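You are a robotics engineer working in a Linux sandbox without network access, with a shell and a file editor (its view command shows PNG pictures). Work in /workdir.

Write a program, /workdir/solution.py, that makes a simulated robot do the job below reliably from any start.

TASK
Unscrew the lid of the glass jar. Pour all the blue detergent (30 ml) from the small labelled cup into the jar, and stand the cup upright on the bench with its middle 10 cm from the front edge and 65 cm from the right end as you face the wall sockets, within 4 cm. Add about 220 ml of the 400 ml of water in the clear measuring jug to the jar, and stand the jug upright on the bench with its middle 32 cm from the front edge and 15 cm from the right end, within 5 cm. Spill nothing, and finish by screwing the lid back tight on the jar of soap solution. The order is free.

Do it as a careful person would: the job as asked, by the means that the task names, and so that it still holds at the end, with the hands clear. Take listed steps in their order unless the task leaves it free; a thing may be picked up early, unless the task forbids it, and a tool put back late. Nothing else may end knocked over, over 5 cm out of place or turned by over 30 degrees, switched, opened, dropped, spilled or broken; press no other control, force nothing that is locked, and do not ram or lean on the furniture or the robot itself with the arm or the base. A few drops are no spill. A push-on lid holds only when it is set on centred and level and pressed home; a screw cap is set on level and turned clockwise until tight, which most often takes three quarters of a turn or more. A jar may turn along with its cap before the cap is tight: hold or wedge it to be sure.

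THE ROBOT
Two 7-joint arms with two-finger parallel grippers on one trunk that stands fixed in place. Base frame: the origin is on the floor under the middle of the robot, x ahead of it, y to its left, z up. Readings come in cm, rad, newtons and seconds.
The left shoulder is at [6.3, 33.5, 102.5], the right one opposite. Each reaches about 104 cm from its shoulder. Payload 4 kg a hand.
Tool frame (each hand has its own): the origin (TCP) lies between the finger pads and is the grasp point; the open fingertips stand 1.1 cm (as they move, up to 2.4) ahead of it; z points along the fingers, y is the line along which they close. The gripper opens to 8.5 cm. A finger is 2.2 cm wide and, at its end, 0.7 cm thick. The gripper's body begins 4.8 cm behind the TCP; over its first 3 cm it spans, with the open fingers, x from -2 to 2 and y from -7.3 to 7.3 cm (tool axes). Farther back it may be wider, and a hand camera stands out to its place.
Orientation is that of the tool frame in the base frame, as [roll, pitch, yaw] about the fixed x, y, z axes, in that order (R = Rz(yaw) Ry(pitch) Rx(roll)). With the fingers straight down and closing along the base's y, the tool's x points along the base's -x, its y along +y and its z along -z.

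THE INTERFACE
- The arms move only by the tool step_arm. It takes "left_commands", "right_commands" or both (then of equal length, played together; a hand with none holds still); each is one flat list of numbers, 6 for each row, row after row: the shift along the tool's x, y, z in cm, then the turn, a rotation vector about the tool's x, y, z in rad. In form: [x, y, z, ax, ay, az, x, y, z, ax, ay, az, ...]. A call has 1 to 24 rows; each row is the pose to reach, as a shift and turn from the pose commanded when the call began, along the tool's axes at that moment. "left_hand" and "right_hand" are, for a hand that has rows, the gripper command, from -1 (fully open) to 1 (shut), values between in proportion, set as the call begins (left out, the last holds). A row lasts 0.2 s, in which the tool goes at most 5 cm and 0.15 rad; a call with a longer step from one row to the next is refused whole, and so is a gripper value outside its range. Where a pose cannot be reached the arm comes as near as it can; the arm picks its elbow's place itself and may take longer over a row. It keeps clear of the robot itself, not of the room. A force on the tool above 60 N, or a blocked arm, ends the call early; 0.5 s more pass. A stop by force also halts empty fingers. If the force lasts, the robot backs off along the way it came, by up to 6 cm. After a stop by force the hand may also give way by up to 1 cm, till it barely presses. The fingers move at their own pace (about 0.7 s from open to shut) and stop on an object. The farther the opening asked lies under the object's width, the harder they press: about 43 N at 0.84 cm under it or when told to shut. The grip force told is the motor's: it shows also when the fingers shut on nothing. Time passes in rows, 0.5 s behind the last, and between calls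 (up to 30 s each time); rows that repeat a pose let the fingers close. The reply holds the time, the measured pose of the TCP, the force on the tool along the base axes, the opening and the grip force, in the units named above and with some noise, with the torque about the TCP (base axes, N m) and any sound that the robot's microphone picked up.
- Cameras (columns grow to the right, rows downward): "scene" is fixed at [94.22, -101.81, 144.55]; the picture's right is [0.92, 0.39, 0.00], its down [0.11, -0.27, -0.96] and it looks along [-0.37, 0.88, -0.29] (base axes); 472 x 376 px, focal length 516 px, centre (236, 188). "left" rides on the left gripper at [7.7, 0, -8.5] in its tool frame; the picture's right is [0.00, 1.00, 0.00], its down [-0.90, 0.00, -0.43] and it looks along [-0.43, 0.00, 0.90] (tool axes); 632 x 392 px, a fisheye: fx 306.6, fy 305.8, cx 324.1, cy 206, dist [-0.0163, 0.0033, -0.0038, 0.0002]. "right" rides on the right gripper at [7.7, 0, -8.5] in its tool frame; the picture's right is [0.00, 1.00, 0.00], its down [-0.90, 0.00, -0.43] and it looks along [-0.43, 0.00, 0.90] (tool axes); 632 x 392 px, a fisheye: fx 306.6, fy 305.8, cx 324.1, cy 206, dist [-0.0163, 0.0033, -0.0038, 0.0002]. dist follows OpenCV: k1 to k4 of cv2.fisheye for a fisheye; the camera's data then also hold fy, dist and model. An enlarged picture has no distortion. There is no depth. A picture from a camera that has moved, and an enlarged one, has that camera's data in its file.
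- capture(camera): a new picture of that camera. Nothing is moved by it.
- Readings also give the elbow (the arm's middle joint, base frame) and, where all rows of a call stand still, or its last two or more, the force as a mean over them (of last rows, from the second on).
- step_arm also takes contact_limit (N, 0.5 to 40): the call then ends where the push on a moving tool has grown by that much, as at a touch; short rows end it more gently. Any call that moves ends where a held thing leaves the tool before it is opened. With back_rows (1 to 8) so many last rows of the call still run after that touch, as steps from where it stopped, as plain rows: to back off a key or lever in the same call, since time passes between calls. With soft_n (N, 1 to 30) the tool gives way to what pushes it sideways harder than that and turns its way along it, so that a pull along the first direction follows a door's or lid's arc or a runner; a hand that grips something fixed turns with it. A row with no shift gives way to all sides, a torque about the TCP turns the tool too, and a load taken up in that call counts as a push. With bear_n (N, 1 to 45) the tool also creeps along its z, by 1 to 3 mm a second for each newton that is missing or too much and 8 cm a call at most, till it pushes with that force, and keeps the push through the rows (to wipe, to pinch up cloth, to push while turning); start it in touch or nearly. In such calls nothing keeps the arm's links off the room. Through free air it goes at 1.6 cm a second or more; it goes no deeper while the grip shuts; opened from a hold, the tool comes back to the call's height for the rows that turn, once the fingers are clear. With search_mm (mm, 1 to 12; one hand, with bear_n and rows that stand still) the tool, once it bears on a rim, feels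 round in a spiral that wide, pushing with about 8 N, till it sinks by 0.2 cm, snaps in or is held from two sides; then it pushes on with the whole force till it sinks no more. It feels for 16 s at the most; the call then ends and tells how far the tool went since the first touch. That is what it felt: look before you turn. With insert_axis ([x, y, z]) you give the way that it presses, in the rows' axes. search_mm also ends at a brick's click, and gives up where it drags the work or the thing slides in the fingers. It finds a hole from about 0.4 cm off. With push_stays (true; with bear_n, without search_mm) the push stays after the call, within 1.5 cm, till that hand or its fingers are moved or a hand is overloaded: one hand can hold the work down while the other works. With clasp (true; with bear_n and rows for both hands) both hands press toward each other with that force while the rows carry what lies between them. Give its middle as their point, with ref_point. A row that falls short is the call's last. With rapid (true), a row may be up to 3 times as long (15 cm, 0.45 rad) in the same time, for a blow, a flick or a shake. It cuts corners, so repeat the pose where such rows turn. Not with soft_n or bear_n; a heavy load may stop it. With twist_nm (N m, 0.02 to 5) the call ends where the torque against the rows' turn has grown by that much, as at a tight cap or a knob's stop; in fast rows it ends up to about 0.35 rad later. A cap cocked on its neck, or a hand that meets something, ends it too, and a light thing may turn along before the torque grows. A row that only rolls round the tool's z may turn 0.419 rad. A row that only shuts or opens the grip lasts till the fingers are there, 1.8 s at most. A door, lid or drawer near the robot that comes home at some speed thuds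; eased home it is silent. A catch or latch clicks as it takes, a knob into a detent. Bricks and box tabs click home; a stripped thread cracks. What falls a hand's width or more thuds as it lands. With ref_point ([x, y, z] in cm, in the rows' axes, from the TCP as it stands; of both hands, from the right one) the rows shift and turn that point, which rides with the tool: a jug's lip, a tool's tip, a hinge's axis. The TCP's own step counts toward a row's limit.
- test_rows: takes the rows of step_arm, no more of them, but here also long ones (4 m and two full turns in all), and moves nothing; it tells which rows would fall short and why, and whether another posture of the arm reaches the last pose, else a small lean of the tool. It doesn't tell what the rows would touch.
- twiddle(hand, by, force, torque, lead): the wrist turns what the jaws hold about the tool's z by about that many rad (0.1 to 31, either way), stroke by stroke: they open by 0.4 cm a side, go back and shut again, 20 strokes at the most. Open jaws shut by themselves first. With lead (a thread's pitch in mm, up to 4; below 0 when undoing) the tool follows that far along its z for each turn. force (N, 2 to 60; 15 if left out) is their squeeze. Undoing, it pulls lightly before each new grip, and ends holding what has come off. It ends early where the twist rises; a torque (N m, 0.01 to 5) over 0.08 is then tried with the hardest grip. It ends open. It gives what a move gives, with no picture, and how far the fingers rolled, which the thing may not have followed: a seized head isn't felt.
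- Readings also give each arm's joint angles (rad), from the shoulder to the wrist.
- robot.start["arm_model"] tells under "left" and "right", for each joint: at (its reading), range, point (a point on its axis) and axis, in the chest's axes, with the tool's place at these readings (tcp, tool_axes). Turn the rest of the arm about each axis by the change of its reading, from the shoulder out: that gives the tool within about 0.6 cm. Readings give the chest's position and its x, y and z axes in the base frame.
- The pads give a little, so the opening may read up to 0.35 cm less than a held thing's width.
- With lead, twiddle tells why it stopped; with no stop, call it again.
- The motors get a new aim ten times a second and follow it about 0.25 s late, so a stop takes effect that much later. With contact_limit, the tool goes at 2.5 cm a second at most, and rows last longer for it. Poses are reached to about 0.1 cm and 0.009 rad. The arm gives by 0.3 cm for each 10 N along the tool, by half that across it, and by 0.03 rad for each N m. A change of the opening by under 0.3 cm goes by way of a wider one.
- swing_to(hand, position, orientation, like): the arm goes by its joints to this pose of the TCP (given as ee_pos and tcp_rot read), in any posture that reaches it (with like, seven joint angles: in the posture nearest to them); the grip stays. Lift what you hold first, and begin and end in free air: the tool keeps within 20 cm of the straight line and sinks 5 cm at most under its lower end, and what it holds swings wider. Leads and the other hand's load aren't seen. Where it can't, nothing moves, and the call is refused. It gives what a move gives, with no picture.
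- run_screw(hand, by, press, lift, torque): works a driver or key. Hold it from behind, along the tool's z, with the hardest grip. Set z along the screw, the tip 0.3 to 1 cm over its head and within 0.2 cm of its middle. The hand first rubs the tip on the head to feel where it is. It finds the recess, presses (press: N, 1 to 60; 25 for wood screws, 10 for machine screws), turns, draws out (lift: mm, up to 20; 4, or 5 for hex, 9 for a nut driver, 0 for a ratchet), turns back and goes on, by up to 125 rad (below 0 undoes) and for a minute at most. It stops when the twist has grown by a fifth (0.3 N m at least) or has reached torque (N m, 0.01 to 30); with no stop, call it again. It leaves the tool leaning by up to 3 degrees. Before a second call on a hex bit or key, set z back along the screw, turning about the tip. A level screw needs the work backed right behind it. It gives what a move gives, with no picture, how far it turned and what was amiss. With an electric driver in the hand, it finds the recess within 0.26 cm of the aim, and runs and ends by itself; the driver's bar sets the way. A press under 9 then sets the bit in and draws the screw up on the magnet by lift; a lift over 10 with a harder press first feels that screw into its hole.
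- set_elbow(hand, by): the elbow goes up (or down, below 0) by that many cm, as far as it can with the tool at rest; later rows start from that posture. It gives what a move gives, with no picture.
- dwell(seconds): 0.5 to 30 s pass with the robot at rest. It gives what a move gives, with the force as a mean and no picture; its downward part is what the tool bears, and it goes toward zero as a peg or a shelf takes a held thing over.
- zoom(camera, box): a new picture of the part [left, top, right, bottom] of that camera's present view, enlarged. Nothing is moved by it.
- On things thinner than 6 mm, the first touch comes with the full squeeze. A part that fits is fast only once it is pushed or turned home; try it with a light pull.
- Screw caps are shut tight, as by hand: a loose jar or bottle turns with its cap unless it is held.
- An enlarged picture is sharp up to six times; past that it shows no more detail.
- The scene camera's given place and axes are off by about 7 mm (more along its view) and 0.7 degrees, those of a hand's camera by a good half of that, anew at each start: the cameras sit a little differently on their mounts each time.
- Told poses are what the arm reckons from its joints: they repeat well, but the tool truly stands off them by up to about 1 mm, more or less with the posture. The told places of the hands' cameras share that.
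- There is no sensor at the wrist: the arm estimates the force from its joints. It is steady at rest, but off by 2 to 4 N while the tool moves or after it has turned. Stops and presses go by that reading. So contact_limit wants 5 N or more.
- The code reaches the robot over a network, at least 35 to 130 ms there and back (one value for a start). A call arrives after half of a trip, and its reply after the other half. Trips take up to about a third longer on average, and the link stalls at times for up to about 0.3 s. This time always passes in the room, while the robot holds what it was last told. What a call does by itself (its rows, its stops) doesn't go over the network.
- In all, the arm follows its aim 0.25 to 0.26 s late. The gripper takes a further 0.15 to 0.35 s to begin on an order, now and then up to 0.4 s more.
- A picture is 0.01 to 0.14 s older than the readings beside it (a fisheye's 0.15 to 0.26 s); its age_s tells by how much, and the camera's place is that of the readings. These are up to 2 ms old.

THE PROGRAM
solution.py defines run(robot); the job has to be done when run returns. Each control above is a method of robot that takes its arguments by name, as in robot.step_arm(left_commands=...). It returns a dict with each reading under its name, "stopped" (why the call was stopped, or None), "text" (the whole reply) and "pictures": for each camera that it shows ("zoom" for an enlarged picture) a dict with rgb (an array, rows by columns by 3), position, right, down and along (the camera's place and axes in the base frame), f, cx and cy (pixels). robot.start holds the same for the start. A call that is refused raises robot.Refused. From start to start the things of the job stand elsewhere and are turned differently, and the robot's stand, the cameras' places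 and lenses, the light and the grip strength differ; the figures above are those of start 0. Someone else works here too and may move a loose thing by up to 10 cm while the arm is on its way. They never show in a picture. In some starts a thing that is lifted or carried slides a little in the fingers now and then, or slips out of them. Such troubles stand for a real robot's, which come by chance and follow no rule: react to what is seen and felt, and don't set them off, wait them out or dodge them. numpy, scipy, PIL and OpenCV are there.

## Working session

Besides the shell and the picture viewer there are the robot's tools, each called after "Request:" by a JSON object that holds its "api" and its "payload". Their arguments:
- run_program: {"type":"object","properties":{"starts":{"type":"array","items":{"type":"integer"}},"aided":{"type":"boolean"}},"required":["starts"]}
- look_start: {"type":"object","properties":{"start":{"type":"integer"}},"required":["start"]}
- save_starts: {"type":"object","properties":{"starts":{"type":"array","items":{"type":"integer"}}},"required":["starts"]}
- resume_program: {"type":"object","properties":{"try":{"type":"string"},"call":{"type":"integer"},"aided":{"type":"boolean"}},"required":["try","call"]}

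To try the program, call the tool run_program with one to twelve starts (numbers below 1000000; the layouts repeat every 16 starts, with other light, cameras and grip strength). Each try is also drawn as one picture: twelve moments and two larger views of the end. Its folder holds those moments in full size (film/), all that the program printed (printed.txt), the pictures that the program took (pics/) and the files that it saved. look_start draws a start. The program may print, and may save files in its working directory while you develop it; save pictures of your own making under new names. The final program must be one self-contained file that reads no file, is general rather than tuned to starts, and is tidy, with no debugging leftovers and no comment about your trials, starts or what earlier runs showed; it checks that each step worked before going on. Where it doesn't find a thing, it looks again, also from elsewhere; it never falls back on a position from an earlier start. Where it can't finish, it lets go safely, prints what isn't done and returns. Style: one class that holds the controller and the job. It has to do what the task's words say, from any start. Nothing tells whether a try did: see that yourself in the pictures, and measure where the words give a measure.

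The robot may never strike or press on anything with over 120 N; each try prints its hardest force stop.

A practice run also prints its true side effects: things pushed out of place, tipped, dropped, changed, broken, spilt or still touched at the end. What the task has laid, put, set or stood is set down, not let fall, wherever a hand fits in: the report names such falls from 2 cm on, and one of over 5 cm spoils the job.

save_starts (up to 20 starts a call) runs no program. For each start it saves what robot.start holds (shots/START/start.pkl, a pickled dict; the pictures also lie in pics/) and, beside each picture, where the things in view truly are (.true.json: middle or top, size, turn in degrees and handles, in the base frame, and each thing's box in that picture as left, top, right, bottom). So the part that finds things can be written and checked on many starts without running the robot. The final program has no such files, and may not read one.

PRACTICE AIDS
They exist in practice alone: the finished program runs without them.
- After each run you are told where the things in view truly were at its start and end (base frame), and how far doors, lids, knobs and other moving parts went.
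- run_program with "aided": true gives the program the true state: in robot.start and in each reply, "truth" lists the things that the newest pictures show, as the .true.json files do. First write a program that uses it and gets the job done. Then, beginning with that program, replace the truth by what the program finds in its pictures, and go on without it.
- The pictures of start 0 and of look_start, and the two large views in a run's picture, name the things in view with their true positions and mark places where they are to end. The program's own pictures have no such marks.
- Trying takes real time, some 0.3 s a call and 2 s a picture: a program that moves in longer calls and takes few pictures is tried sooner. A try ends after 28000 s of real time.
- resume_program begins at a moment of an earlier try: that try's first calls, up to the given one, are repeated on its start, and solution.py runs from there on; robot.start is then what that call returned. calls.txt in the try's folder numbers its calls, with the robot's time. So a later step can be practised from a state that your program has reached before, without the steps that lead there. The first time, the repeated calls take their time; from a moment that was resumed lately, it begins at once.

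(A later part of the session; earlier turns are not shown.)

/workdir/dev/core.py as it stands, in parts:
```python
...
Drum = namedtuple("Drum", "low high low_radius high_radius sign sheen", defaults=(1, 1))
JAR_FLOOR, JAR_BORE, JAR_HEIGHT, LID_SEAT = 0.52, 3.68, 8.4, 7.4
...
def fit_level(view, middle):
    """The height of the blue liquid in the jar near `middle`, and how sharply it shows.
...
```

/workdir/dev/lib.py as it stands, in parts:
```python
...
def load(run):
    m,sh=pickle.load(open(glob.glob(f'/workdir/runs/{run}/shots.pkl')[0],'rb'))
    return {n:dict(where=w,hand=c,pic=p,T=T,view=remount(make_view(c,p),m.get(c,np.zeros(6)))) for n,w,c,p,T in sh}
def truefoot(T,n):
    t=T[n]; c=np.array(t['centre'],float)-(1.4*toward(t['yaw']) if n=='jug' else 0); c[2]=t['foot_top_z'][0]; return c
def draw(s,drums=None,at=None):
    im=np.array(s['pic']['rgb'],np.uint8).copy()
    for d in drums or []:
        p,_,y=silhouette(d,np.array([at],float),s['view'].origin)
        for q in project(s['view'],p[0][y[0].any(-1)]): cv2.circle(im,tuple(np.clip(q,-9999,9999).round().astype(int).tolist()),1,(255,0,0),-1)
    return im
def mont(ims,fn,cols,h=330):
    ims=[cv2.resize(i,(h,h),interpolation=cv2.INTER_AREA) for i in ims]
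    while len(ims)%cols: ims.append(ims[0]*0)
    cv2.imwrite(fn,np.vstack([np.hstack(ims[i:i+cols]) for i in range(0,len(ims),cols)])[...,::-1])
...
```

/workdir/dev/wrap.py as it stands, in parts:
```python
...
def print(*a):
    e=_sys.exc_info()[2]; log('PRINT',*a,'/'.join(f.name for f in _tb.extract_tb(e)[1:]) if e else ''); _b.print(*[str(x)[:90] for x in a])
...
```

```bash
cd /workdir; sed -n 420,760p dev/job.py
```

```text
    def jar_approach(self, spot, **placed):
        """The left hand's way to the jar that leaves the most room to slide it to `spot`, and that room."""
        jar = frame(foot(self.things["jar"]))

        def rate(way):
            slid = [spot @ inverse(jar) @ pose for pose in reversed(way)]
            return min(self.room("left", way + slid, OPEN, ignore=("jar", "right"), **placed),
                       self.room("left", [way[-1], slid[0]], OPEN, Hold("jar", inverse(jar) @ way[-1], OPEN, []),
                                 ignore=("right",), **placed))

        return self.pick((self.side_approach(tool(foot(jar) + 4.8 * UP, heading, 10))
                          for heading in nearest_first(-70, 30, 10, -22)), rate)

    def hold_jar(self):
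        """Hold the jar on the bench with the left hand, at its work spot."""
        def plan():
            way, room = self.jar_approach(self.work_spot())
            if room < TIGHT:
                raise RuntimeError("there is no room to hold the jar")
            return way

        self.reach_for("left", "jar", OPEN, plan)
        self.close_on("left", "jar")
        self.slide_jar(foot(self.work_spot()) - foot(self.things["jar"]))

    def slide_jar(self, shift):
        if np.linalg.norm(shift) > 0.1:
            self.move("left", frame(shift) @ self.pose("left"), stride=0.5)
            self.things["jar"] = frame(shift) @ self.things["jar"]
            self.jar_slid += shift

    @staticmethod
    def lid_approach(lid, heading):
        grasp = frame(foot(lid), heading) @ LID_GRIP
        return [raised(grasp, 5), grasp]

    def lid_parking(self, **placed):
        """The right hand's way down to a free place for the lid, and its room."""
        things = {**self.things, **placed}
        jar = things["jar"]
        spots = [spot for spot in map(frame, self.bench_spots(foot(jar) - (2, 13, 0), 5.5, 1.5)[:150])
                 if 11.5 < apart(spot, jar) < 19 and apart(spot, things["jug"]) > 12
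                 and apart(spot, frame(SHOULDER["right"])) < 66 and apart(spot, frame(self.corner + JUG_GOAL)) > 14]
        return self.pick((self.lid_approach(spot, heading) for spot in spots[:12] for heading in (0, 40, -40, 80, -80)),
                         lambda way: self.room("right", way, OPEN, Hold("lid", LID_GRIP, OPEN, []), **placed))

    def twist_poses(self):
        """The right hand's poses on the lid, clear of the left hand, from clockwise to anticlockwise."""
        heading = bearing(self.pose("left")[:3, 2])
        return [frame(foot(self.things["jar"]) + LID_SEAT * UP, heading + turn) @ LID_GRIP for turn in (-40, 40)]

    def open_jar(self):
        if "lid" not in self.things:
            self.arrange_jug(for_lid=True)
            self.unscrew()

    def unscrew(self):
        """Turn the lid anticlockwise till it lifts off, and lay it on the bench."""
        self.rest("right")
        self.hold_jar()
        self.find("jar", "right")
        parking, room = self.lid_parking()
        if room < TIGHT:
            raise RuntimeError("there is no room to lay the lid down")
        self.reach_for("right", "jar", OPEN, lambda: [raised(self.twist_poses()[0], height) for height in (5, 0)])
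        tight, loose = self.twist_poses()
        for _ in range(8):
            self.close_on("right", "lid")
            self.move("right", raised(loose, 0.2))
            if not self.follow("right", [raised(loose, 1.5)], stride=0.4, contact_limit=15):
                break
            self.set_opening("right", OPEN)
            self.move("right", tight)
        else:
            raise RuntimeError("the lid does not come off")
        self.held["right"] = self.held["right"]._replace(name="lid", grip=LID_GRIP)
        self.things["lid"] = parking[-1] @ inverse(LID_GRIP)
        self.looks["jar"], self.lid_tight = LOOKS["open jar"], False
        self.lift("right", 3.5)
        self.put_down("right", self.things["lid"])
        self.let_go("left")

    def take_lid(self):
        def plan():
            ways = (self.lid_approach(self.things["lid"], heading) for heading in nearest_first(-120, 120, 20, 0))
            return self.choose("take the lid", ways, lambda way: self.room("right", way, OPEN, ignore=("lid",)))

        self.reach_for("right", "lid", OPEN, plan)
        self.close_on("right", "lid")
        self.lift("right", 4)

    def screw_on(self):
        """Set the lid on the jar, and turn and press it till it clicks home and turns no more."""
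        self.lower("right", self.twist_poses()[1] @ inverse(LID_GRIP))
        self.follow("right", [self.pose("right") @ frame(heading=60)], bear_n=5, twist_nm=0.8)
        self.follow("right", [self.pose("right")] * 6, bear_n=17)
        self.follow("right", [self.pose("right") @ frame(heading=20)], turn=2.0, bear_n=8, twist_nm=0.4)
        self.follow("right", [raised(self.pose("right"), -0.15)])       # so that the fingers leave without a pull
        self.check_grip("right", "lid")
        del self.things["lid"]
        self.looks["jar"] = LOOKS["shut jar"]
        self.let_go("right")

    def press_home(self):
        """Press on the middle of the lid with the shut fingers."""
        above = raised(self.twist_poses()[0], 4)
        self.move("right", above)
        self.set_opening("right", 0)
        self.follow("right", [raised(above, -2.5)], stride=0.11, contact_limit=5)
        self.follow("right", [self.pose("right")] * 6, bear_n=42)
        self.follow("right", [raised(above, 5)])
        self.set_opening("right", OPEN)

    def shut_jar(self):
        if "lid" not in self.things and not self.lid_tight:
            self.unscrew()
            self.looks["jar"] = jar_look(DETERGENT_ML + self.water)
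        self.rest("right", STEEP)
        self.hold_jar()
        if "lid" in self.things:
            self.travel("right", raised(self.twist_poses()[1], 5))
            self.confirm("jar", "right")
            self.take_lid()
            self.screw_on()
            if not self.lid_tight:
                self.press_home()
            if not self.lid_tight:
                raise RuntimeError("the lid is not tight")
            self.rest("right")
        self.slide_jar(-self.jar_slid)
        self.let_go("left")

    # ---- the cup and the jug

    def take_cup(self):
        def plan():
            cup = foot(self.things["cup"])
            ways = (self.side_approach(tool(cup + 4.3 * UP, heading, pitch))
                    for pitch in (15, 28) for heading in nearest_first(-100, 60, 10, -38))
            return self.choose("take the cup", ways, lambda way: self.room("left", way, 7.5, ignore=("cup",)))

        self.reach_for("left", "cup", 7.5, plan)
        self.close_on("left", "cup")
        self.lift("left", 4)

    @staticmethod
    def hook_approach(jug):
        entry = jug @ HOOK_ENTRY
        return [raised(backed(entry, 10), 9), backed(entry, 7.5), entry]

    def arrange_jug(self, for_lid=False):
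        """Slide and turn the jug on the bench, if need be, so that there is room to take it and to work."""
        spot = self.work_spot()
        jar_way, _ = self.jar_approach(spot, jug=frame())

        def suits(jug):
            room = min(self.room("right", self.hook_approach(jug), 3.2, ignore=("jug", "left"), jar=spot),
                       apart(jug, spot) - 14)
            if for_lid and room > TIGHT:
                room = min(room, self.jar_approach(spot, jug=jug)[1])
            if for_lid and room > TIGHT:
                left = frame(foot(spot) - foot(self.things["jar"])) @ jar_way[-1]
                room = min(room, self.lid_parking(jug=jug, jar=spot, left=left)[1])
            return room

        def slide_room(goal, grip):
            way = [pose @ grip for pose in path([self.things["jug"], goal], 5.0, 20.0)]
            room = min(self.room("right", way, 2.2, Hold("jug", grip, 5.5, []), ignore=("left",)) + 1,
                       *(self.room("right", [raised(pose, 5), pose], 5.5, ignore=("jug", "left"))
                         for pose in (way[0], way[-1])))
            before, after = ([frame(foot(end) + 5 * UP, spare) @ frame(-foot(end)) @ end for spare in (-15, 15)]
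                             for end in (way[0], way[-1]))
            return room if room < TIGHT or self.arm_follows("right", before + way + after) else 0

        def best_pinch(goal):
            return self.pick(PINCHES, lambda grip: slide_room(goal, grip))

        def rate(goal):
            room = suits(goal)
            return min(room, best_pinch(goal)[1]) if room > TIGHT else room

        def plan():
            nonlocal goal
            self.rest("right", STEEP)
            jug = self.things["jug"]
            goals = [frame(place, -65 + turn) for place in (foot(jug), *self.bench_spots(foot(jug), 7.5, 3)[:50])
                     for turn in (0, -25, 25, -50, 45)]
            goals.sort(key=lambda pose: apart(pose, jug) + 0.3 * abs(bearing(pose[:3, 0]) + 65))
            goal = self.choose("turn the jug", goals, rate)
            pinch = jug @ best_pinch(goal)[0]
            return [raised(pinch, 5), pinch]

        goal = self.things["jug"]
        if suits(goal) >= AMPLE / 2:
            return
        self.reach_for("right", "jug", 5.5, plan)
        self.close_on("right", "handle")
        self.move("right", *(pose @ self.held["right"].grip for pose in path([self.things["jug"], goal], 0.7, 5.0)))
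        self.things["jug"] = goal
        self.let_go("right")
        self.find("jug", "right")

    def take_jug(self):
        self.find("jug", "right")
        self.arrange_jug()
        self.reach_for("right", "jug", 3.2, lambda: self.choose(
            "take the jug", [self.hook_approach(self.things["jug"])],
            lambda way: self.room("right", way, 3.2, ignore=("jug",))))
        self.set_opening("right", 1.7)
        self.move("right", self.things["jug"] @ HOOK)
        way_out = [inverse(HOOK) @ HOOK_ENTRY @ stop for stop in (frame(), *self.held["right"].way_out)]
        self.held["right"] = Hold("jug", HOOK, 3.2, way_out)
        self.close_on("right", "jug")
        self.lift("right", 4)

    @contextmanager
    def over_jar(self, hand, pouring, headings, tilts):
        """Hold a vessel over the jar while the other hand watches; yield a function that tilts it.

        Whatever happens meanwhile, the vessel is turned upright again before it leaves the jar.
        """
        def poses(heading, tilts):
            return [pouring(jar, heading, tilt) @ hold.grip for tilt in tilts]

        def tilt_to(tilt, rows, stay=0):
            present = np.degrees(np.arccos(min(1, (self.pose(hand) @ inverse(hold.grip))[2, 2])))
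            self.move(hand, *poses(side, [*np.linspace(present, tilt, rows + 1)[1:], *[tilt] * stay]))
            self.check_grip(hand, hold.name)

        jar, hold = self.things["jar"], self.held[hand]
        side = self.choose("pour", headings, lambda side: self.room(hand, poses(side, tilts), ignore=("jar", "lid")))
        self.travel(hand, *poses(side, [0]))
        self.confirm("jar", OTHER[hand])
        self.check_hold(hand)
        hold = self.held[hand]
        if not self.arm_follows(hand, poses(side, tilts)):
            raise RuntimeError("the wrist cannot pour from this posture")
        try:
            yield tilt_to
        finally:
            tilt_to(0, 22)

    def watch_jar(self, hand):
        """Make sure that the jar stands where it can be poured into, and keep this hand's camera on it."""
        self.rest(OTHER[hand])
        self.find("jar", hand)
        if apart(self.work_spot(), self.things["jar"]) > 1.5:
            self.rest("right")
            self.hold_jar()
            self.let_go("left")
            self.rest("left")
            self.find("jar", hand)
        self.aim_camera(hand, foot(self.things["jar"]) + 4 * UP, -40 * SIDE[hand], (50,), (44, 50))

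    def contents(self, hand):
        """The millilitres of blue liquid that this hand sees in the jar."""
        jar = foot(self.things["jar"])
        for _ in range(4):
            level, sharpness = fit_level(self.view(hand, jar + 4 * UP, 9), jar)
            if sharpness > 0.3:
                millilitres = (level - JAR_FLOOR) * ML_PER_CM
                self.looks["jar"] = jar_look(millilitres)
                return millilitres
        raise RuntimeError("the level in the jar is not to be seen")

    def pour_detergent(self):
        self.watch_jar("right")
        self.take_cup()
        with self.over_jar("left", cup_pouring, nearest_first(20, 130, 10, 68), range(0, 126, 25)) as tilt_to:
            if self.held["left"].grip[2, 3] > 5.4:
                raise RuntimeError("the cup has slid so far that the fingers are at its lip")
            tilt_to(55, 11)
            tilt_to(125, 24)
            self.looks.update(cup=LOOKS["empty cup"], jar=jar_look(DETERGENT_ML))
            self.call("dwell", seconds=5)
        if self.contents("right") < 0.75 * DETERGENT_ML:
            raise RuntimeError("too little detergent is in the jar")

    def pour_water(self):
        self.watch_jar("left")
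        self.water = self.contents("left") - DETERGENT_ML
        if self.water < WATER_ML - 10:
            self.take_jug()
            with self.over_jar("right", jug_pouring, nearest_first(-130, -10, 5, -66), range(0, 73, 12)) as tilt_to:
                self.pour_stages(tilt_to)
        if self.water < WATER_ML - 10:
            raise RuntimeError("too little water is in the jar")

    def pour_stages(self, tilt_to):
        """Pour part of the water, learn from the level how far to tilt for the rest, and top up."""
        onset = JUG_ONSET
        tilt_to(onset - 5, 17)
        for _ in range(6):
            missing = WATER_ML - self.water
            if missing < 10:
                break
            aim = WATER_ML if missing < 120 else self.water + 0.65 * missing
            tilt = onset + aim / ML_PER_DEGREE
            tilt_to(tilt, 12, stay=11)
            tilt_to(tilt - 8, 4)
            before, self.water = self.water, self.contents("left") - DETERGENT_ML
            self.looks["jug"] = jug_look(JUG_ML - self.water)
            onset = tilt - self.water / ML_PER_DEGREE if self.water > before + 5 else onset + 1

    def stand(self, hand, name, goal, take, headings):
        goal = self.corner + goal
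        if hand not in self.held:
            if apart(self.things[name], frame(goal)) < 2.5:
                return
            take()
        hold = self.held[hand]

        def rate(place):
            pose = place @ hold.grip
            return min(self.room(hand, [raised(pose, 3), pose]),
                       self.room(hand, [pose, *(pose @ np.array(hold.way_out))], hold.opening, ignore=(name,)))

        self.put_down(hand, self.choose(f"stand the {name}", (frame(goal, heading) for heading in headings), rate))
        self.find(name, hand)
        if apart(self.things[name], frame(goal)) > 2.5:
            raise RuntimeError(f"the {name} is not in its place")

    def stand_cup(self):
        self.stand("left", "cup", CUP_GOAL, self.take_cup, nearest_first(-100, 60, 10, -48))

    def stand_jug(self):
        self.stand("right", "jug", JUG_GOAL, self.take_jug, nearest_first(-140, -20, 10, -78))

    def last_check(self):
        self.rest("left")
        self.look_round()
        self.stand_cup()
        self.stand_jug()
        for hand in SIDE:
            self.rest(hand)


def run(robot):
    SoapJob(robot).run()
```

```bash
cd /workdir; cat dev/wrap.py; cat dev/mk.sh; cat dev/sum.py; cat dev/ed.py; cat dev/fake.py; cat dev/lib.py
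```

```text
# ---------------- development wrapper
import pickle as _pickle, time as _time, builtins as _b, traceback as _tb, sys as _sys
_LOG=open("log.txt","w",buffering=1); _T0=_time.time()
np.set_printoptions(precision=2,suppress=True,linewidth=200)
def log(*a): _b.print(*a,file=_LOG)
def print(*a):
    e=_sys.exc_info()[2]; log('PRINT',*a,'/'.join(f.name for f in _tb.extract_tb(e)[1:]) if e else ''); _b.print(*[str(x)[:90] for x in a])
NAMES={'coin jar':'jar','lid':'lid','detergent cup':'cup','measuring jug':'jug'}
_fit=fit_drums; _last={}
def fit_drums(views,drums,middle,span):
    r=_fit(views,drums,middle,span); _last['fit']=r; _last.setdefault('fits',[]).append(round(float(r[1]),2)); return r
_fh=fit_handle
def fit_handle(v,m):
    r=_fh(v,m); _last['handle']=np.array(r); return r
_fl=fit_level
def fit_level(v,m):
    r=_fl(v,m); log('   level',np.array(r)); return r
class Dev(SoapJob):
    def __init__(s,robot):
        s.n=0; s.T={}; s.rel={}; s.shots=[]; s.tag=''; s.readings=robot.start; s.held={}; s.truth(robot.start,'start'); super().__init__(robot)
    def true(s,n):
        t=s.T.get(n)
        return None if t is None else np.array(t['centre'])-(1.4*toward(t['yaw']) if n=='jug' else 0)
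    def truth(s,rep,where):
        for t in rep.get('truth') or []:
            n=NAMES.get(t['name'],t['name']); o=s.T.get(n); s.T[n]=t
            if o is None or 'yaw' not in t or 'centre' not in t: continue
            h=[h for h,x in s.held.items() if x.name==n or (n=='lid' and x.name=='jar' and 'lid' not in s.things)]
            if h:
                h=h[0] if n=='jar' else h[-1]
                if s.readings[h+'_gripper_force']<8: s.rel.pop(n,None); continue
                r=np.r_[(inverse(s.pose(h))@[*t['centre'],1])[:3]]
                if n not in s.rel or abs(r-s.rel[n]).max()>0.2: log(s.n,'   inhand' if n not in s.rel or abs(r-s.rel[n]).max()>2.5 else '   SLID',n,r,'tilt',t['tilt'],'w',s.opening(h),where); s.rel[n]=r
            else:
                s.rel.pop(n,None)
                if np.linalg.norm(np.subtract(t['centre'],o['centre']))>0.35: log(s.n,'   MOVED',n,o['centre'],o['yaw'],'->',t['centre'],t['yaw'],t['tilt'],where,'L',s.readings['left_ee_pos'],'R',s.readings['right_ee_pos'])
    def call(s,control,**a):
        r=super().call(control,**a); s.n+=1
        where='/'.join(dict.fromkeys(f.name for f in _tb.extract_stack()[-12:] if hasattr(SoapJob,f.name) and f.name not in('run','attempt','call','play','follow','move')))
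        if r.get('stopped') and 'as much as was asked' not in r['stopped']: log(s.n,'   STOP',r['stopped'][:200],where)
        if r.get('heard'): log(s.n,'   heard',r['heard'],where)
        if control=='test_rows' and 'would fall short' in r['text']: log(s.n,'   SHORT',r['text'][:160],where)
        if control=='swing_to': log(s.n,'   SWING',where)
        if control=='zoom': s.shots.append((s.n,where,a['camera'],r['pictures']['zoom'],dict(s.T)))
        if VERBOSE and control=='step_arm' and set(a)&{'bear_n','twist_nm','search_mm'}: log(s.n,'   press',{k:v for k,v in a.items() if 'comm' not in k},r['right_ee_pos'],r['right_tcp_rot'],r['right_contact_force'],r['right_ft_torque'],(r['stopped'] or '')[:70],s.T.get('lid',{}).get('foot_top_z'))
        s.truth(r,where); return r
    def err(s,n,p):
        t=s.true(n); return '' if t is None else (p-t)[:2]
    def find(s,name,hand,*a,**k):
        _last['fits']=[]
        try: return super().find(name,hand,*a,**k)
        finally: log(s.n,'  find',name,hand,foot(s.things[name])[:2],s.err(name,foot(s.things[name])),_last['fits'],(_last.get('handle'),s.T.get('jug',{}).get('yaw')) if name=='jug' else '')
    def sighting(s,name,hand,*a,**k):
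        r=super().sighting(name,hand,*a,**k); log(s.n,'  there' if r is not None else '  NOT THERE',name,hand,s.err(name,_last['fit'][0]),round(_last['fit'][1],2)); return r
    def check_hold(s,hand):
        g=s.held[hand].grip; _last['fits']=[]; super().check_hold(hand); h=s.held[hand]; t=s.T.get(h.name)
        if t:
            L=s.pose(hand)@inverse(h.grip); p=s.true(h.name); p[2]-=BULK[h.name][0][2]/2
            log(s.n,'  hold',h.name,'seen',foot(L)-foot(s.pose(hand)@inverse(g)),'err',foot(L)-p,'tilt',t['tilt'],max(_last['fits'],default=0))
    def close_on(s,hand,part):
        try: super().close_on(hand,part)
        finally: log(s.n,'  grip',part,s.opening(hand),s.readings[hand+'_gripper_force'],np.array(s.readings[hand+'_joint angles']))
    def attempt(s,step):
        log(s.n,'STEP',step.__name__,'t',s.readings['clock'],'real',int(_time.time()-_T0))
        st={k:v for k,v in s.__dict__.items() if k not in('robot','shots','readings')}
        st['held']={h:tuple(x) for h,x in s.held.items()}; st['looks']={k:[tuple(d) for d in v] for k,v in s.looks.items()}; st['step']=step.__name__
        _pickle.dump(st,open(f'state{s.n}.pkl','wb'))
        return super().attempt(step)
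    def pour_stages(s,tilt_to):
        def t(tilt,*a,**k): tilt_to(tilt,*a,**k); log(s.n,'  tilt',round(tilt,1),'water',round(s.water),s.opening('right'),s.readings['right_contact_force'],s.T.get('jug',{}).get('tilt'))
        if not DRY: return super().pour_stages(t)
        t(30,10); s.water=220
def run(robot):
    j=Dev(robot)
    try: j.run()
    finally:
        log('END',j.readings['clock'],int(_time.time()-_T0),j.corner,j.lid_tight); _pickle.dump((j.mounts,j.shots),open('shots.pkl','wb'))
#!/bin/bash
# mk.sh DRY VERBOSE
cd /workdir; (cat dev/core.py dev/job.py; echo "DRY=$1; VERBOSE=$2"; cat dev/wrap.py) > solution.py
import sys,glob,re
for d in sorted(sum((glob.glob(f'/workdir/runs/{a}*') for a in sys.argv[1:]),[])):
    L=open(d+'/log.txt').read().splitlines(); worst={}; out=[]
    for l in L:
        m=re.match(r'\d+\s+(find|there) (\w+) (\w+) (?:\[[^]]*\] (?=\[[^]]*\] \[))?\[([^]]*)\] (\[[^]]*\]|[\d.]+)',l)
        if m:
            try: e=sum(float(x)**2 for x in m[4].split())**.5; sc=float(m[5].strip('[]').split(',')[-1])
            except ValueError: out.append(l); continue
            k=m[1][0]+m[2]; w=worst.get(k,(0,9)); worst[k]=(max(w[0],e),min(w[1],sc))
            if ',' in m[5]: out.append(l)
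        elif re.search('NOT THERE|MOVED|SLID|PRINT|END|STOP|search_mm',l) and 'torque grew' not in l: out.append(l)
    print('##',d.split('/')[-1],' '.join(f'{k}{e:.2f}/{s:.2f}'.replace('0.','.') for k,(e,s) in worst.items()),'short',sum('SHORT' in l for l in L),'swing',sum('SWING' in l for l in L),'grips',' '.join(l.split()[3] for l in L if ' grip ' in l and 'PRINT' not in l and 'STOP' not in l),'lev',' '.join(l.split('level')[1].strip() for l in L if ' level [' in l))
    for l in out[:14]: print('  ',re.sub(' +',' ',l)[:200])
def rep(s,a,b):
    assert s.count(a)==1,(s.count(a),a); return s.replace(a,b)
def cut(s,a,b,new):
    i=s.index(a); j=s.index(b,i); return s[:i]+new+s[j:]
"""Kinematic stand-in for the robot, to exercise the planner offline."""
import sys,time
exec(open('core.py').read()+open('job.py').read())
np.set_printoptions(precision=1,suppress=True,linewidth=200)
L=[(45,-33,58.1,-1.2,58,19.7,51.7,-18.7,-166),(50,-43,61.2,-15.4,61.9,8.1,62.5,-35.5,170),(55,-43,66.8,-5.6,66.3,12.9,64.3,-24.6,-27),(50,-43,62.1,-7,61.8,13.1,58.4,-26.1,-75),(50,-43,64.1,-13.1,64.4,10.1,62.7,-36.2,-27),(55,-33,65.2,-2.1,66.4,23.7,67.1,-18.4,-98),(50,-33,62.1,3,59.1,19.5,65.7,-14,-113),(55,-38,69.4,-3.2,66.2,18.9,64.8,-18.1,-88),(50,-38,61.5,0,59.5,16.9,58.9,-20.1,31),(50,-43,61.7,-12.5,63.7,9,63.1,-36.2,-172),(50,-33,62.8,6,61,21.2,62.4,-27.4,177),(45,-43,58,-4.3,59.7,12.9,55.4,-31.2,127),(45,-38,58.8,-1.1,56,16.8,60.6,-22.9,-161),(45,-33,55.5,-4,58.3,23.2,60.3,-22.3,-67),(45,-43,57.1,-13.9,58.4,9,56.3,-35.1,-79),(55,-38,67,-5.5,67.8,18,63.9,-26.8,-173)]
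class R:
    class Refused(Exception): pass
    start={'pictures':None,'left_joint angles':[0]*7,'right_joint angles':[0]*7}
class Fake(SoapJob):
    def __init__(s,l):
        super().__init__(R); s.P={h:resting(h,STEEP) for h in SIDE}; s.W={h:OPEN for h in SIDE}; s.log=[]
        s.corner=np.array([l[0],l[1],90.]); s.things={'cup':frame((l[4],l[5],90)),'jug':frame((l[6],l[7],90)-1.4*toward(l[8]),l[8]),'jar':frame((l[2],l[3],90))}
    def pose(s,h): return s.P[h]
    def opening(s,h): return s.W[h]
    def set_opening(s,h,w): s.W[h]=w
    def close_on(s,h,part): s.W[h]=np.mean(GRIP_WIDTHS[part]); s.log.append(f'{part}@{bearing(s.P[h][:3,2]+s.P[h][:3,0]*(part!="jug")):.0f}/{-np.degrees(np.arcsin(s.P[h][2,2].clip(-1,1))):.0f}')
    def call(s,*a,**k): return {'stopped':None,'text':''}
    def follow(s,h,w,**k):
        s.P[h]=w[-1]
        if 'bear_n' in k: s.lid_tight=True; return 'x'
    def find(s,name,hand):
        g=foot(s.things[name]); s.aim_camera(hand,g+4*UP,int(bearing(g-SHOULDER[hand])),(88,78,68) if name=='jug' else (65,58),(32,38,44)); s.W[hand]=OPEN
    def check_hold(s,*a): pass
    def sighting(s,*a): return np.zeros(3)
    def contents(s,h): return 250 if 'right' in s.held else 30
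    def let_go(s,h):
        n=s.held[h].name; p=s.things.get(n,frame()); s.log.append(f'>{n}{(foot(p)-s.corner)[:2].round()}{bearing(p[:3,0]):.0f}'); super().let_go(h)
    def choose(s,purpose,options,rate):
        o,r=s.pick(options,rate)
        if r<1.5 or purpose=='pour': s.log.append(f'({purpose} {o if purpose=="pour" else ""} {r:.1f})')
        if r<TIGHT: raise RuntimeError('no room '+purpose)
        return o
    def attempt(s,step):
        try: step(); return True
        except RuntimeError as e:
            import traceback; s.fail=step.__name__+': '+str(e)+' '+'/'.join(f.name for f in traceback.extract_tb(e.__traceback__)[2:]); return False
def go(l):
    import io,contextlib
    f=Fake(l); f.fail=None
    with contextlib.redirect_stdout(io.StringIO()): f.run()
    return f
if __name__=='__main__':
    for i,l in enumerate(L):
        t=time.time(); f=go(l); print(i,f'{time.time()-t:.0f}s',' '.join(f.log),f.fail or '')
import pickle,sys,glob
exec(open('/workdir/dev/core.py').read())
np.set_printoptions(precision=2,suppress=True,linewidth=200)
def load(run):
    m,sh=pickle.load(open(glob.glob(f'/workdir/runs/{run}/shots.pkl')[0],'rb'))
    return {n:dict(where=w,hand=c,pic=p,T=T,view=remount(make_view(c,p),m.get(c,np.zeros(6)))) for n,w,c,p,T in sh}
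def truefoot(T,n):
    t=T[n]; c=np.array(t['centre'],float)-(1.4*toward(t['yaw']) if n=='jug' else 0); c[2]=t['foot_top_z'][0]; return c
def draw(s,drums=None,at=None):
    im=np.array(s['pic']['rgb'],np.uint8).copy()
    for d in drums or []:
        p,_,y=silhouette(d,np.array([at],float),s['view'].origin)
        for q in project(s['view'],p[0][y[0].any(-1)]): cv2.circle(im,tuple(np.clip(q,-9999,9999).round().astype(int).tolist()),1,(255,0,0),-1)
    return im
def mont(ims,fn,cols,h=330):
    ims=[cv2.resize(i,(h,h),interpolation=cv2.INTER_AREA) for i in ims]
    while len(ims)%cols: ims.append(ims[0]*0)
    cv2.imwrite(fn,np.vstack([np.hstack(ims[i:i+cols]) for i in range(0,len(ims),cols)])[...,::-1])
import re,os
def obs(run,recal=True):
    S=load(run); out=[]
    if recal:
        fn=f'/tmp/m2_{run}.pkl'
        if not os.path.exists(fn): pickle.dump(mount_errors([make_view(s['hand'],s['pic']) for n,s in S.items() if n<=16]),open(fn,'wb'))
        m=pickle.load(open(fn,'rb'))
        for s in S.values(): s['view']=remount(make_view(s['hand'],s['pic']),m[s['hand']])
    for l in open(f'/workdir/runs/{run}/log.txt'):
        m=re.match(r'(\d+)\s+(find|there|NOT THERE) (\w+) (\w+)',l)
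        if m and int(m[1]) in S: out.append((int(m[1]),m[2],m[3],S[int(m[1])]))
    return S,out
```

```bash
cd /workdir; ls runs | tail -8; python3 dev/sum.py 023; grep -n "STEP pour_water" -A60 runs/023_*142*/log.txt | cut -c1-220 | head -60
```

```text
021_start137
021_start138
021_start139
022_start120
023_start120
023_start140
023_start141
023_start142
## 023_start120 fcup.12/.76 fjug.23/.71 fjar.30/.54 tjug.25/.43 tjar.36/.49 tcup.21/.72 flid.08/.82 tlid.23/.82 short 16 swing 2 grips 2.21 2.21 7.8 7.96 4.6 4.6 2.21 1.09 7.8 7.88 lev [1.2  0.76] [1.26 0.73] [4.72 0.63] [6.64 0.58]
   PRINT Setback: the right hand did not arrive: out of reach open_jar/arrange_jug/move
   PRINT Setback: the right hand did not arrive: out of reach let_go/move
   66 find jug right [ 57.82 -21.02] [-3.33 2.14] [] (array([31.5 , 0.52]), -27.0)
   PRINT Setback: the right hand finds no free way look_round/find/find/aim_camera/travel
   77 MOVED jug [62.4, -23.8, 97.2] -27.0 -> [58.4, -29.5, 97.2] -117.0 0 free_hands/rest L [52.97, 36.04, 120.97] R [53.03, -35.99, 120.96]
   92 find jug right [ 59.22 -28.32] [ 0.18 -0.07] [0.81, 0.8] (array([-116.5 , 0.48]), -117.0)
   109 SLID jug [7.46 0.13 5.98] tilt 0 w 2.21 open_jar/arrange_jug
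   175 SLID cup [-2.25 -0.14 0.53] tilt 4 w 4.63 pour_detergent/take_cup/lift
   PRINT Setback: the cup has slid so far that the fingers are at its lip pour_detergent
   377 SLID lid [-0.25 0. 0.84] tilt 0 w 7.85 shut_jar/screw_on
   PRINT Done, with 230 ml of water in the jar. 
   END 569.1 1750 [ 50. -38. 90.] True
## 023_start140 fcup.05/.77 fjug.26/.73 fjar.25/.56 tjug.35/.53 tjar.41/.50 tcup.04/.78 tlid.21/.83 short 1 swing 0 grips 2.21 7.88 7.96 4.68 1.03 7.8 8.0 lev [1.24 0.71] [1.24 0.72] [4.26 0.67] [6.58 0.57]
   101 SLID lid [-0.06 0.02 1.2 ] tilt 0 w 8.0 open_jar/unscrew
   PRINT Done, with 228 ml of water in the jar. 
   END 380.6 1187 [ 44.5 -37.75 90. ] True
## 023_start141 fcup.14/.78 fjug.22/.71 fjar.30/.55 tjug.12/.46 tjar.53/.60 tcup.23/.77 tlid.24/.83 short 0 swing 1 grips 2.21 7.96 7.96 4.56 1.09 7.96 7.92 lev [1.24 0.7 ] [1.26 0.7 ] [4.72 0.61] [6.84 0.59]
   85 SLID jar [-0.59 -0.06 -0.12] tilt 0 w 7.92 open_jar/unscrew
   87 SLID lid [-0.39 -0.06 1.52] tilt 0 w 7.85 open_jar/unscrew/lift
   218 NOT THERE jar left [-0.6 0.33] 0.51
   PRINT Done, with 239 ml of water in the jar. 
   END 435.1 1307 [ 45. -33.25 90. ] True
## 023_start142 fcup.13/.76 fjug9.55/.36 fjar.24/.70 tjug.39/.47 tjar.30/.59 tcup.06/.76 short 0 swing 1 grips 2.2 7.8 7.96 4.68 1.04 lev [1.18 0.72] [1.2  0.68]
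   127 SLID cup [-0.68 0.01 0.05] tilt 1 w 4.6 stand_cup/stand/put_down/lower/travel
   172 SLID jug [-5.45 6.51 0.43] tilt 6 w 1.16 pour_water/take_jug/lift
   PRINT Setback: the jug does not sit in the right hand as it should pour_water/take_jug/lift/check_grip
   PRINT Setback: the jug does not sit in the right hand as it should put_down/lower/check_hold/check_hold/check_grip
   185 SLID jug [-5.7 6.19 0.65] tilt 83 w 1.12 look_round/find/aim_camera/rest/travel
   190 MOVED lid [62.4, -25.2, 91.3] -114.0 -> [64.5, -22.4, 91.3] -123.0 0 look_round/find/set_opening L [52.97, 36.02, 120.99] R [48.08, -35.41, 114.86]
   228 find jug right [ 52.07 -35.5 ] [-8.09 -5.08] [0.33, 0.33, 0.3, 0.29, 0.32, 0.37, 0.32, 0.35, 0.36, 0.36] (array([32. , 0.18]), 53.0)
   PRINT Setback: the jug is not to be seen standing on the bench look_round/find/find
   279 find jug right [ 52.07 -35.5 ] [-8.09 -5.08] [0.33, 0.35, 0.31, 0.28, 0.35, 0.37, 0.33, 0.26, 0.34, 0.37] (array([84.5 , 0.01]), 53.0)
   PRINT Setback: the jug is not to be seen standing on the bench look_round/find/find
   327 find jug right [ 52.07 -35.5 ] [-8.09 -5.08] [0.33, 0.32, 0.3, 0.29, 0.35, 0.36, 0.34, 0.37, 0.38, 0.37] (array([33.5, 0.2]), 53.0)
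   PRINT Setback: the jug is not to be seen standing on the bench look_round/find/find
   375 find jug right [ 52.07 -35.5 ] [-8.09 -5.08] [0.32, 0.38, 0.28, 0.28, 0.31, 0.38, 0.33, 0.43, 0.36, 0.37] (array([-52.5 , 0.06]), 53.0)
   PRINT Setback: the jug is not to be seen standing on the bench look_round/find/find
35:140 STEP pour_water t 213.8 real 528
36-146   find jar left [ 56.97 -13.92] [-0.13 -0.02] [0.89] 
37-   level [1.2  0.68]
38-155   find jug right [ 52.07 -35.5 ] [-0.14 -0.07] [0.79] (array([-67.  ,   0.33]), -65.0)
39-164   there jug right [-0.35 -0.18] 0.76
40-167   there jug right [ 0.01 -0.3 ] 0.47
41-171    inhand jug [-5.58  6.11  0.55] tilt 0 w 1.04 pour_water/take_jug/close_on/set_opening
42-171   grip jug 1.04 44.0 [ 1.46 -1.56  1.6   2.4   0.11 -0.32 -0.1 ]
43-172    SLID jug [-5.45  6.51  0.43] tilt 6 w 1.16 pour_water/take_jug/lift
44-PRINT Setback: the jug does not sit in the right hand as it should pour_water/take_jug/lift/check_grip
45-PRINT Setback: the jug does not sit in the right hand as it should put_down/lower/check_hold/check_hold/check_grip
46-181   find cup left [54.83 21.98] [-0.07 -0.02] [0.78] 
47-185    SLID jug [-5.7   6.19  0.65] tilt 83 w 1.12 look_round/find/aim_camera/rest/travel
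48-190    MOVED lid [62.4, -25.2, 91.3] -114.0 -> [64.5, -22.4, 91.3] -123.0 0 look_round/find/set_opening L [52.97, 36.02, 120.99] R [48.08, -35.41, 114.86]
49-228   find jug right [ 52.07 -35.5 ] [-8.09 -5.08] [0.33, 0.33, 0.3, 0.29, 0.32, 0.37, 0.32, 0.35, 0.36, 0.36] (array([32.  ,  0.18]), 53.0)
50-PRINT Setback: the jug is not to be seen standing on the bench look_round/find/find
51-236   find cup left [54.84 21.97] [-0.06 -0.03] [0.77] 
52-279   find jug right [ 52.07 -35.5 ] [-8.09 -5.08] [0.33, 0.35, 0.31, 0.28, 0.35, 0.37, 0.33, 0.26, 0.34, 0.37] (array([84.5 ,  0.01]), 53.0)
53-PRINT Setback: the jug is not to be seen standing on the bench look_round/find/find
54-285   find cup left [54.85 21.96] [-0.05 -0.04] [0.77] 
55-327   find jug right [ 52.07 -35.5 ] [-8.09 -5.08] [0.33, 0.32, 0.3, 0.29, 0.35, 0.36, 0.34, 0.37, 0.38, 0.37] (array([33.5,  0.2]), 53.0)
56-PRINT Setback: the jug is not to be seen standing on the bench look_round/find/find
57-333   find cup left [54.84 21.97] [-0.06 -0.03] [0.77] 
58-375   find jug right [ 52.07 -35.5 ] [-8.09 -5.08] [0.32, 0.38, 0.28, 0.28, 0.31, 0.38, 0.33, 0.43, 0.36, 0.37] (array([-52.5 ,   0.06]), 53.0)
59-PRINT Setback: the jug is not to be seen standing on the bench look_round/find/find
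60-381   find cup left [54.83 22.  ] [-0.07  0.  ] [0.77] 
61-423   find jug right [ 52.07 -35.5 ] [-8.09 -5.08] [0.26, 0.29, 0.31, 0.29, 0.3, 0.42, 0.3, 0.39, 0.38, 0.36] (array([-52.  ,   0.08]), 53.0)
62-PRINT Setback: the jug is not to be seen standing on the bench look_round/find/find
63-PRINT Not done: pouring the water, standing the jug in its place, shutting the jar, the last check 
64-END 482.6 1836 [ 44.75 -43.    90.  ] False
```

```bash
cd /workdir; for s in 120 140 141; do echo "== $s"; grep -E "tilt |level|STEP pour_water" runs/023_*$s*/log.txt | grep -v inhand | cut -c1-160; done; grep -l "  tilt 6" runs/*/log.txt
```

```text
== 120
109    SLID jug [7.46 0.13 5.98] tilt 0 w 2.21 open_jar/arrange_jug
150   hold lid seen [ 0.05 -0.02 -0.05] err [ 0.25 -0.2  -0.01] tilt 0 0.78
175    SLID cup [-2.25 -0.14  0.53] tilt 4 w 4.63 pour_detergent/take_cup/lift
181   hold cup seen [ 0.29 -0.07 -1.61] err [ 0.16 -0.23 -0.1 ] tilt 4 0.49
189   hold cup seen [-0.04 -0.02 -0.04] err [ 0.15 -0.3  -0.1 ] tilt 4 0.61
240   hold cup seen [-0.05  0.01  0.12] err [ 0.02 -0.14  0.11] tilt 0 0.66
   level [1.2  0.76]
251   hold cup seen [ 0.08 -0.1  -0.14] err [ 0.19 -0.3  -0.18] tilt 3 0.7
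262 STEP pour_water t 338.4 real 813
   level [1.26 0.73]
319   hold jug seen [0. 0. 0.] err [-0.09  0.05  0.28] tilt 1 0
321   tilt 49.5 water 1 1.09 [-0.5, 0.3, -5.2] 50
322   tilt 62.7 water 1 1.09 [-0.8, -0.8, -4.0] 63
323   tilt 54.7 water 1 1.09 [-1.2, -0.6, -4.2] 55
   level [4.72 0.63]
326   tilt 66.8 water 149 1.09 [-0.8, 0.0, -4.2] 67
327   tilt 58.8 water 149 1.09 [0.0, 0.0, -3.2] 60
   level [6.64 0.58]
332   hold jug seen [0. 0. 0.] err [-0.01  0.01  0.21] tilt 1 0
375   hold lid seen [-0.   -0.06  0.08] err [0.25 0.01 0.01] tilt 0 0.84
377    SLID lid [-0.25  0.    0.84] tilt 0 w 7.85 shut_jar/screw_on
== 140
101    SLID lid [-0.06  0.02  1.2 ] tilt 0 w 8.0 open_jar/unscrew
106   hold lid seen [-0.12  0.05 -0.07] err [-0.12  0.08 -0.04] tilt 0 0.83
137   hold cup seen [ 0.11  0.09 -0.01] err [0.06 0.11 0.02] tilt 0 0.69
   level [1.24 0.71]
148   hold cup seen [-0.07 -0.05 -0.04] err [-0.01  0.04 -0.07] tilt 0 0.78
159 STEP pour_water t 201.1 real 487
   level [1.24 0.72]
195   hold jug seen [0. 0. 0.] err [-0.19  0.07  0.22] tilt 0 0
197   tilt 49.5 water 1 1.03 [-0.1, -4.2, -5.6] 49
198   tilt 62.7 water 1 1.03 [0.6, -1.9, -7.0] 62
199   tilt 54.7 water 1 1.03 [0.1, -2.0, -3.8] 55
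   level [4.26 0.67]
202   tilt 67.9 water 129 1.03 [1.6, -2.7, -5.6] 67
203   tilt 59.9 water 129 1.03 [-0.4, -0.9, -4.1] 59
   level [6.58 0.57]
208   hold jug seen [0. 0. 0.] err [-0.12  0.01  0.19] tilt 1 0
252   hold lid seen [ 0.05  0.23 -0.09] err [-0.11  0.17 -0.03] tilt 0 0.85
== 141
85    SLID jar [-0.59 -0.06 -0.12] tilt 0 w 7.92 open_jar/unscrew
87    SLID lid [-0.39 -0.06  1.52] tilt 0 w 7.85 open_jar/unscrew/lift
92   hold lid seen [ 0.11  0.29 -0.37] err [ 0.22 -0.15 -0.04] tilt 0 0.77
123   hold cup seen [-0.03  0.09  0.  ] err [ 0.07 -0.1  -0.01] tilt 0 0.64
   level [1.24 0.7 ]
134   hold cup seen [ 0.05 -0.04  0.04] err [ 0.08 -0.17  0.06] tilt 1 0.75
145 STEP pour_water t 217.2 real 536
   level [1.26 0.7 ]
182   hold jug seen [0. 0. 0.] err [0.1  0.04 0.25] tilt 1 0
184   tilt 49.5 water 1 1.09 [-0.2, 0.8, -8.2] 50
185   tilt 62.7 water 1 1.09 [-1.2, 0.4, -7.6] 63
186   tilt 54.7 water 1 1.09 [-1.0, 1.0, -6.2] 55
   level [4.72 0.61]
189   tilt 66.8 water 149 1.09 [-0.8, 1.2, -6.0] 67
190   tilt 58.8 water 149 1.09 [-1.3, 1.8, -6.4] 60
   level [6.84 0.59]
195   hold jug seen [0. 0. 0.] err [0.15 0.01 0.21] tilt 1 0
253   hold lid seen [ 0.01 -0.01 -0.11] err [ 0.24  0.03 -0.04] tilt 0 0.81
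runs/023_start120/log.txt
runs/023_start140/log.txt
runs/023_start141/log.txt
```

```bash
cd /workdir/dev; cat > t1.py <<'E'
exec(open('lib.py').read())
ims=[]
for run in ('023_start120','023_start140','023_start141'):
    S=load(run)
    for n,s in S.items():
        if 'contents' in s['where'] and s['hand']=='left':
            f=truefoot(s['T'],'jar'); lv,sh=fit_level(s['view'],f); print(run,n,lv,sh)
            im=draw(s,[Drum(JAR_FLOOR,lv,JAR_BORE,JAR_BORE)],f); h=im.shape[0]; ims.append(im[h//7:-h//7,h//7:-h//7])
mont(ims,'m.png',3,400)
E
python3 t1.py
```

```text
023_start120 273 1.2600000000000007 0.72798806
023_start120 325 4.680000000000003 0.6269551
023_start120 329 6.640000000000006 0.5845498
023_start140 169 1.2400000000000007 0.71887195
023_start140 201 4.260000000000003 0.67177844
023_start140 205 6.580000000000005 0.5597535
023_start141 156 1.2400000000000007 0.6988892
023_start141 188 4.700000000000003 0.60273963
023_start141 192 6.840000000000005 0.58938575
```

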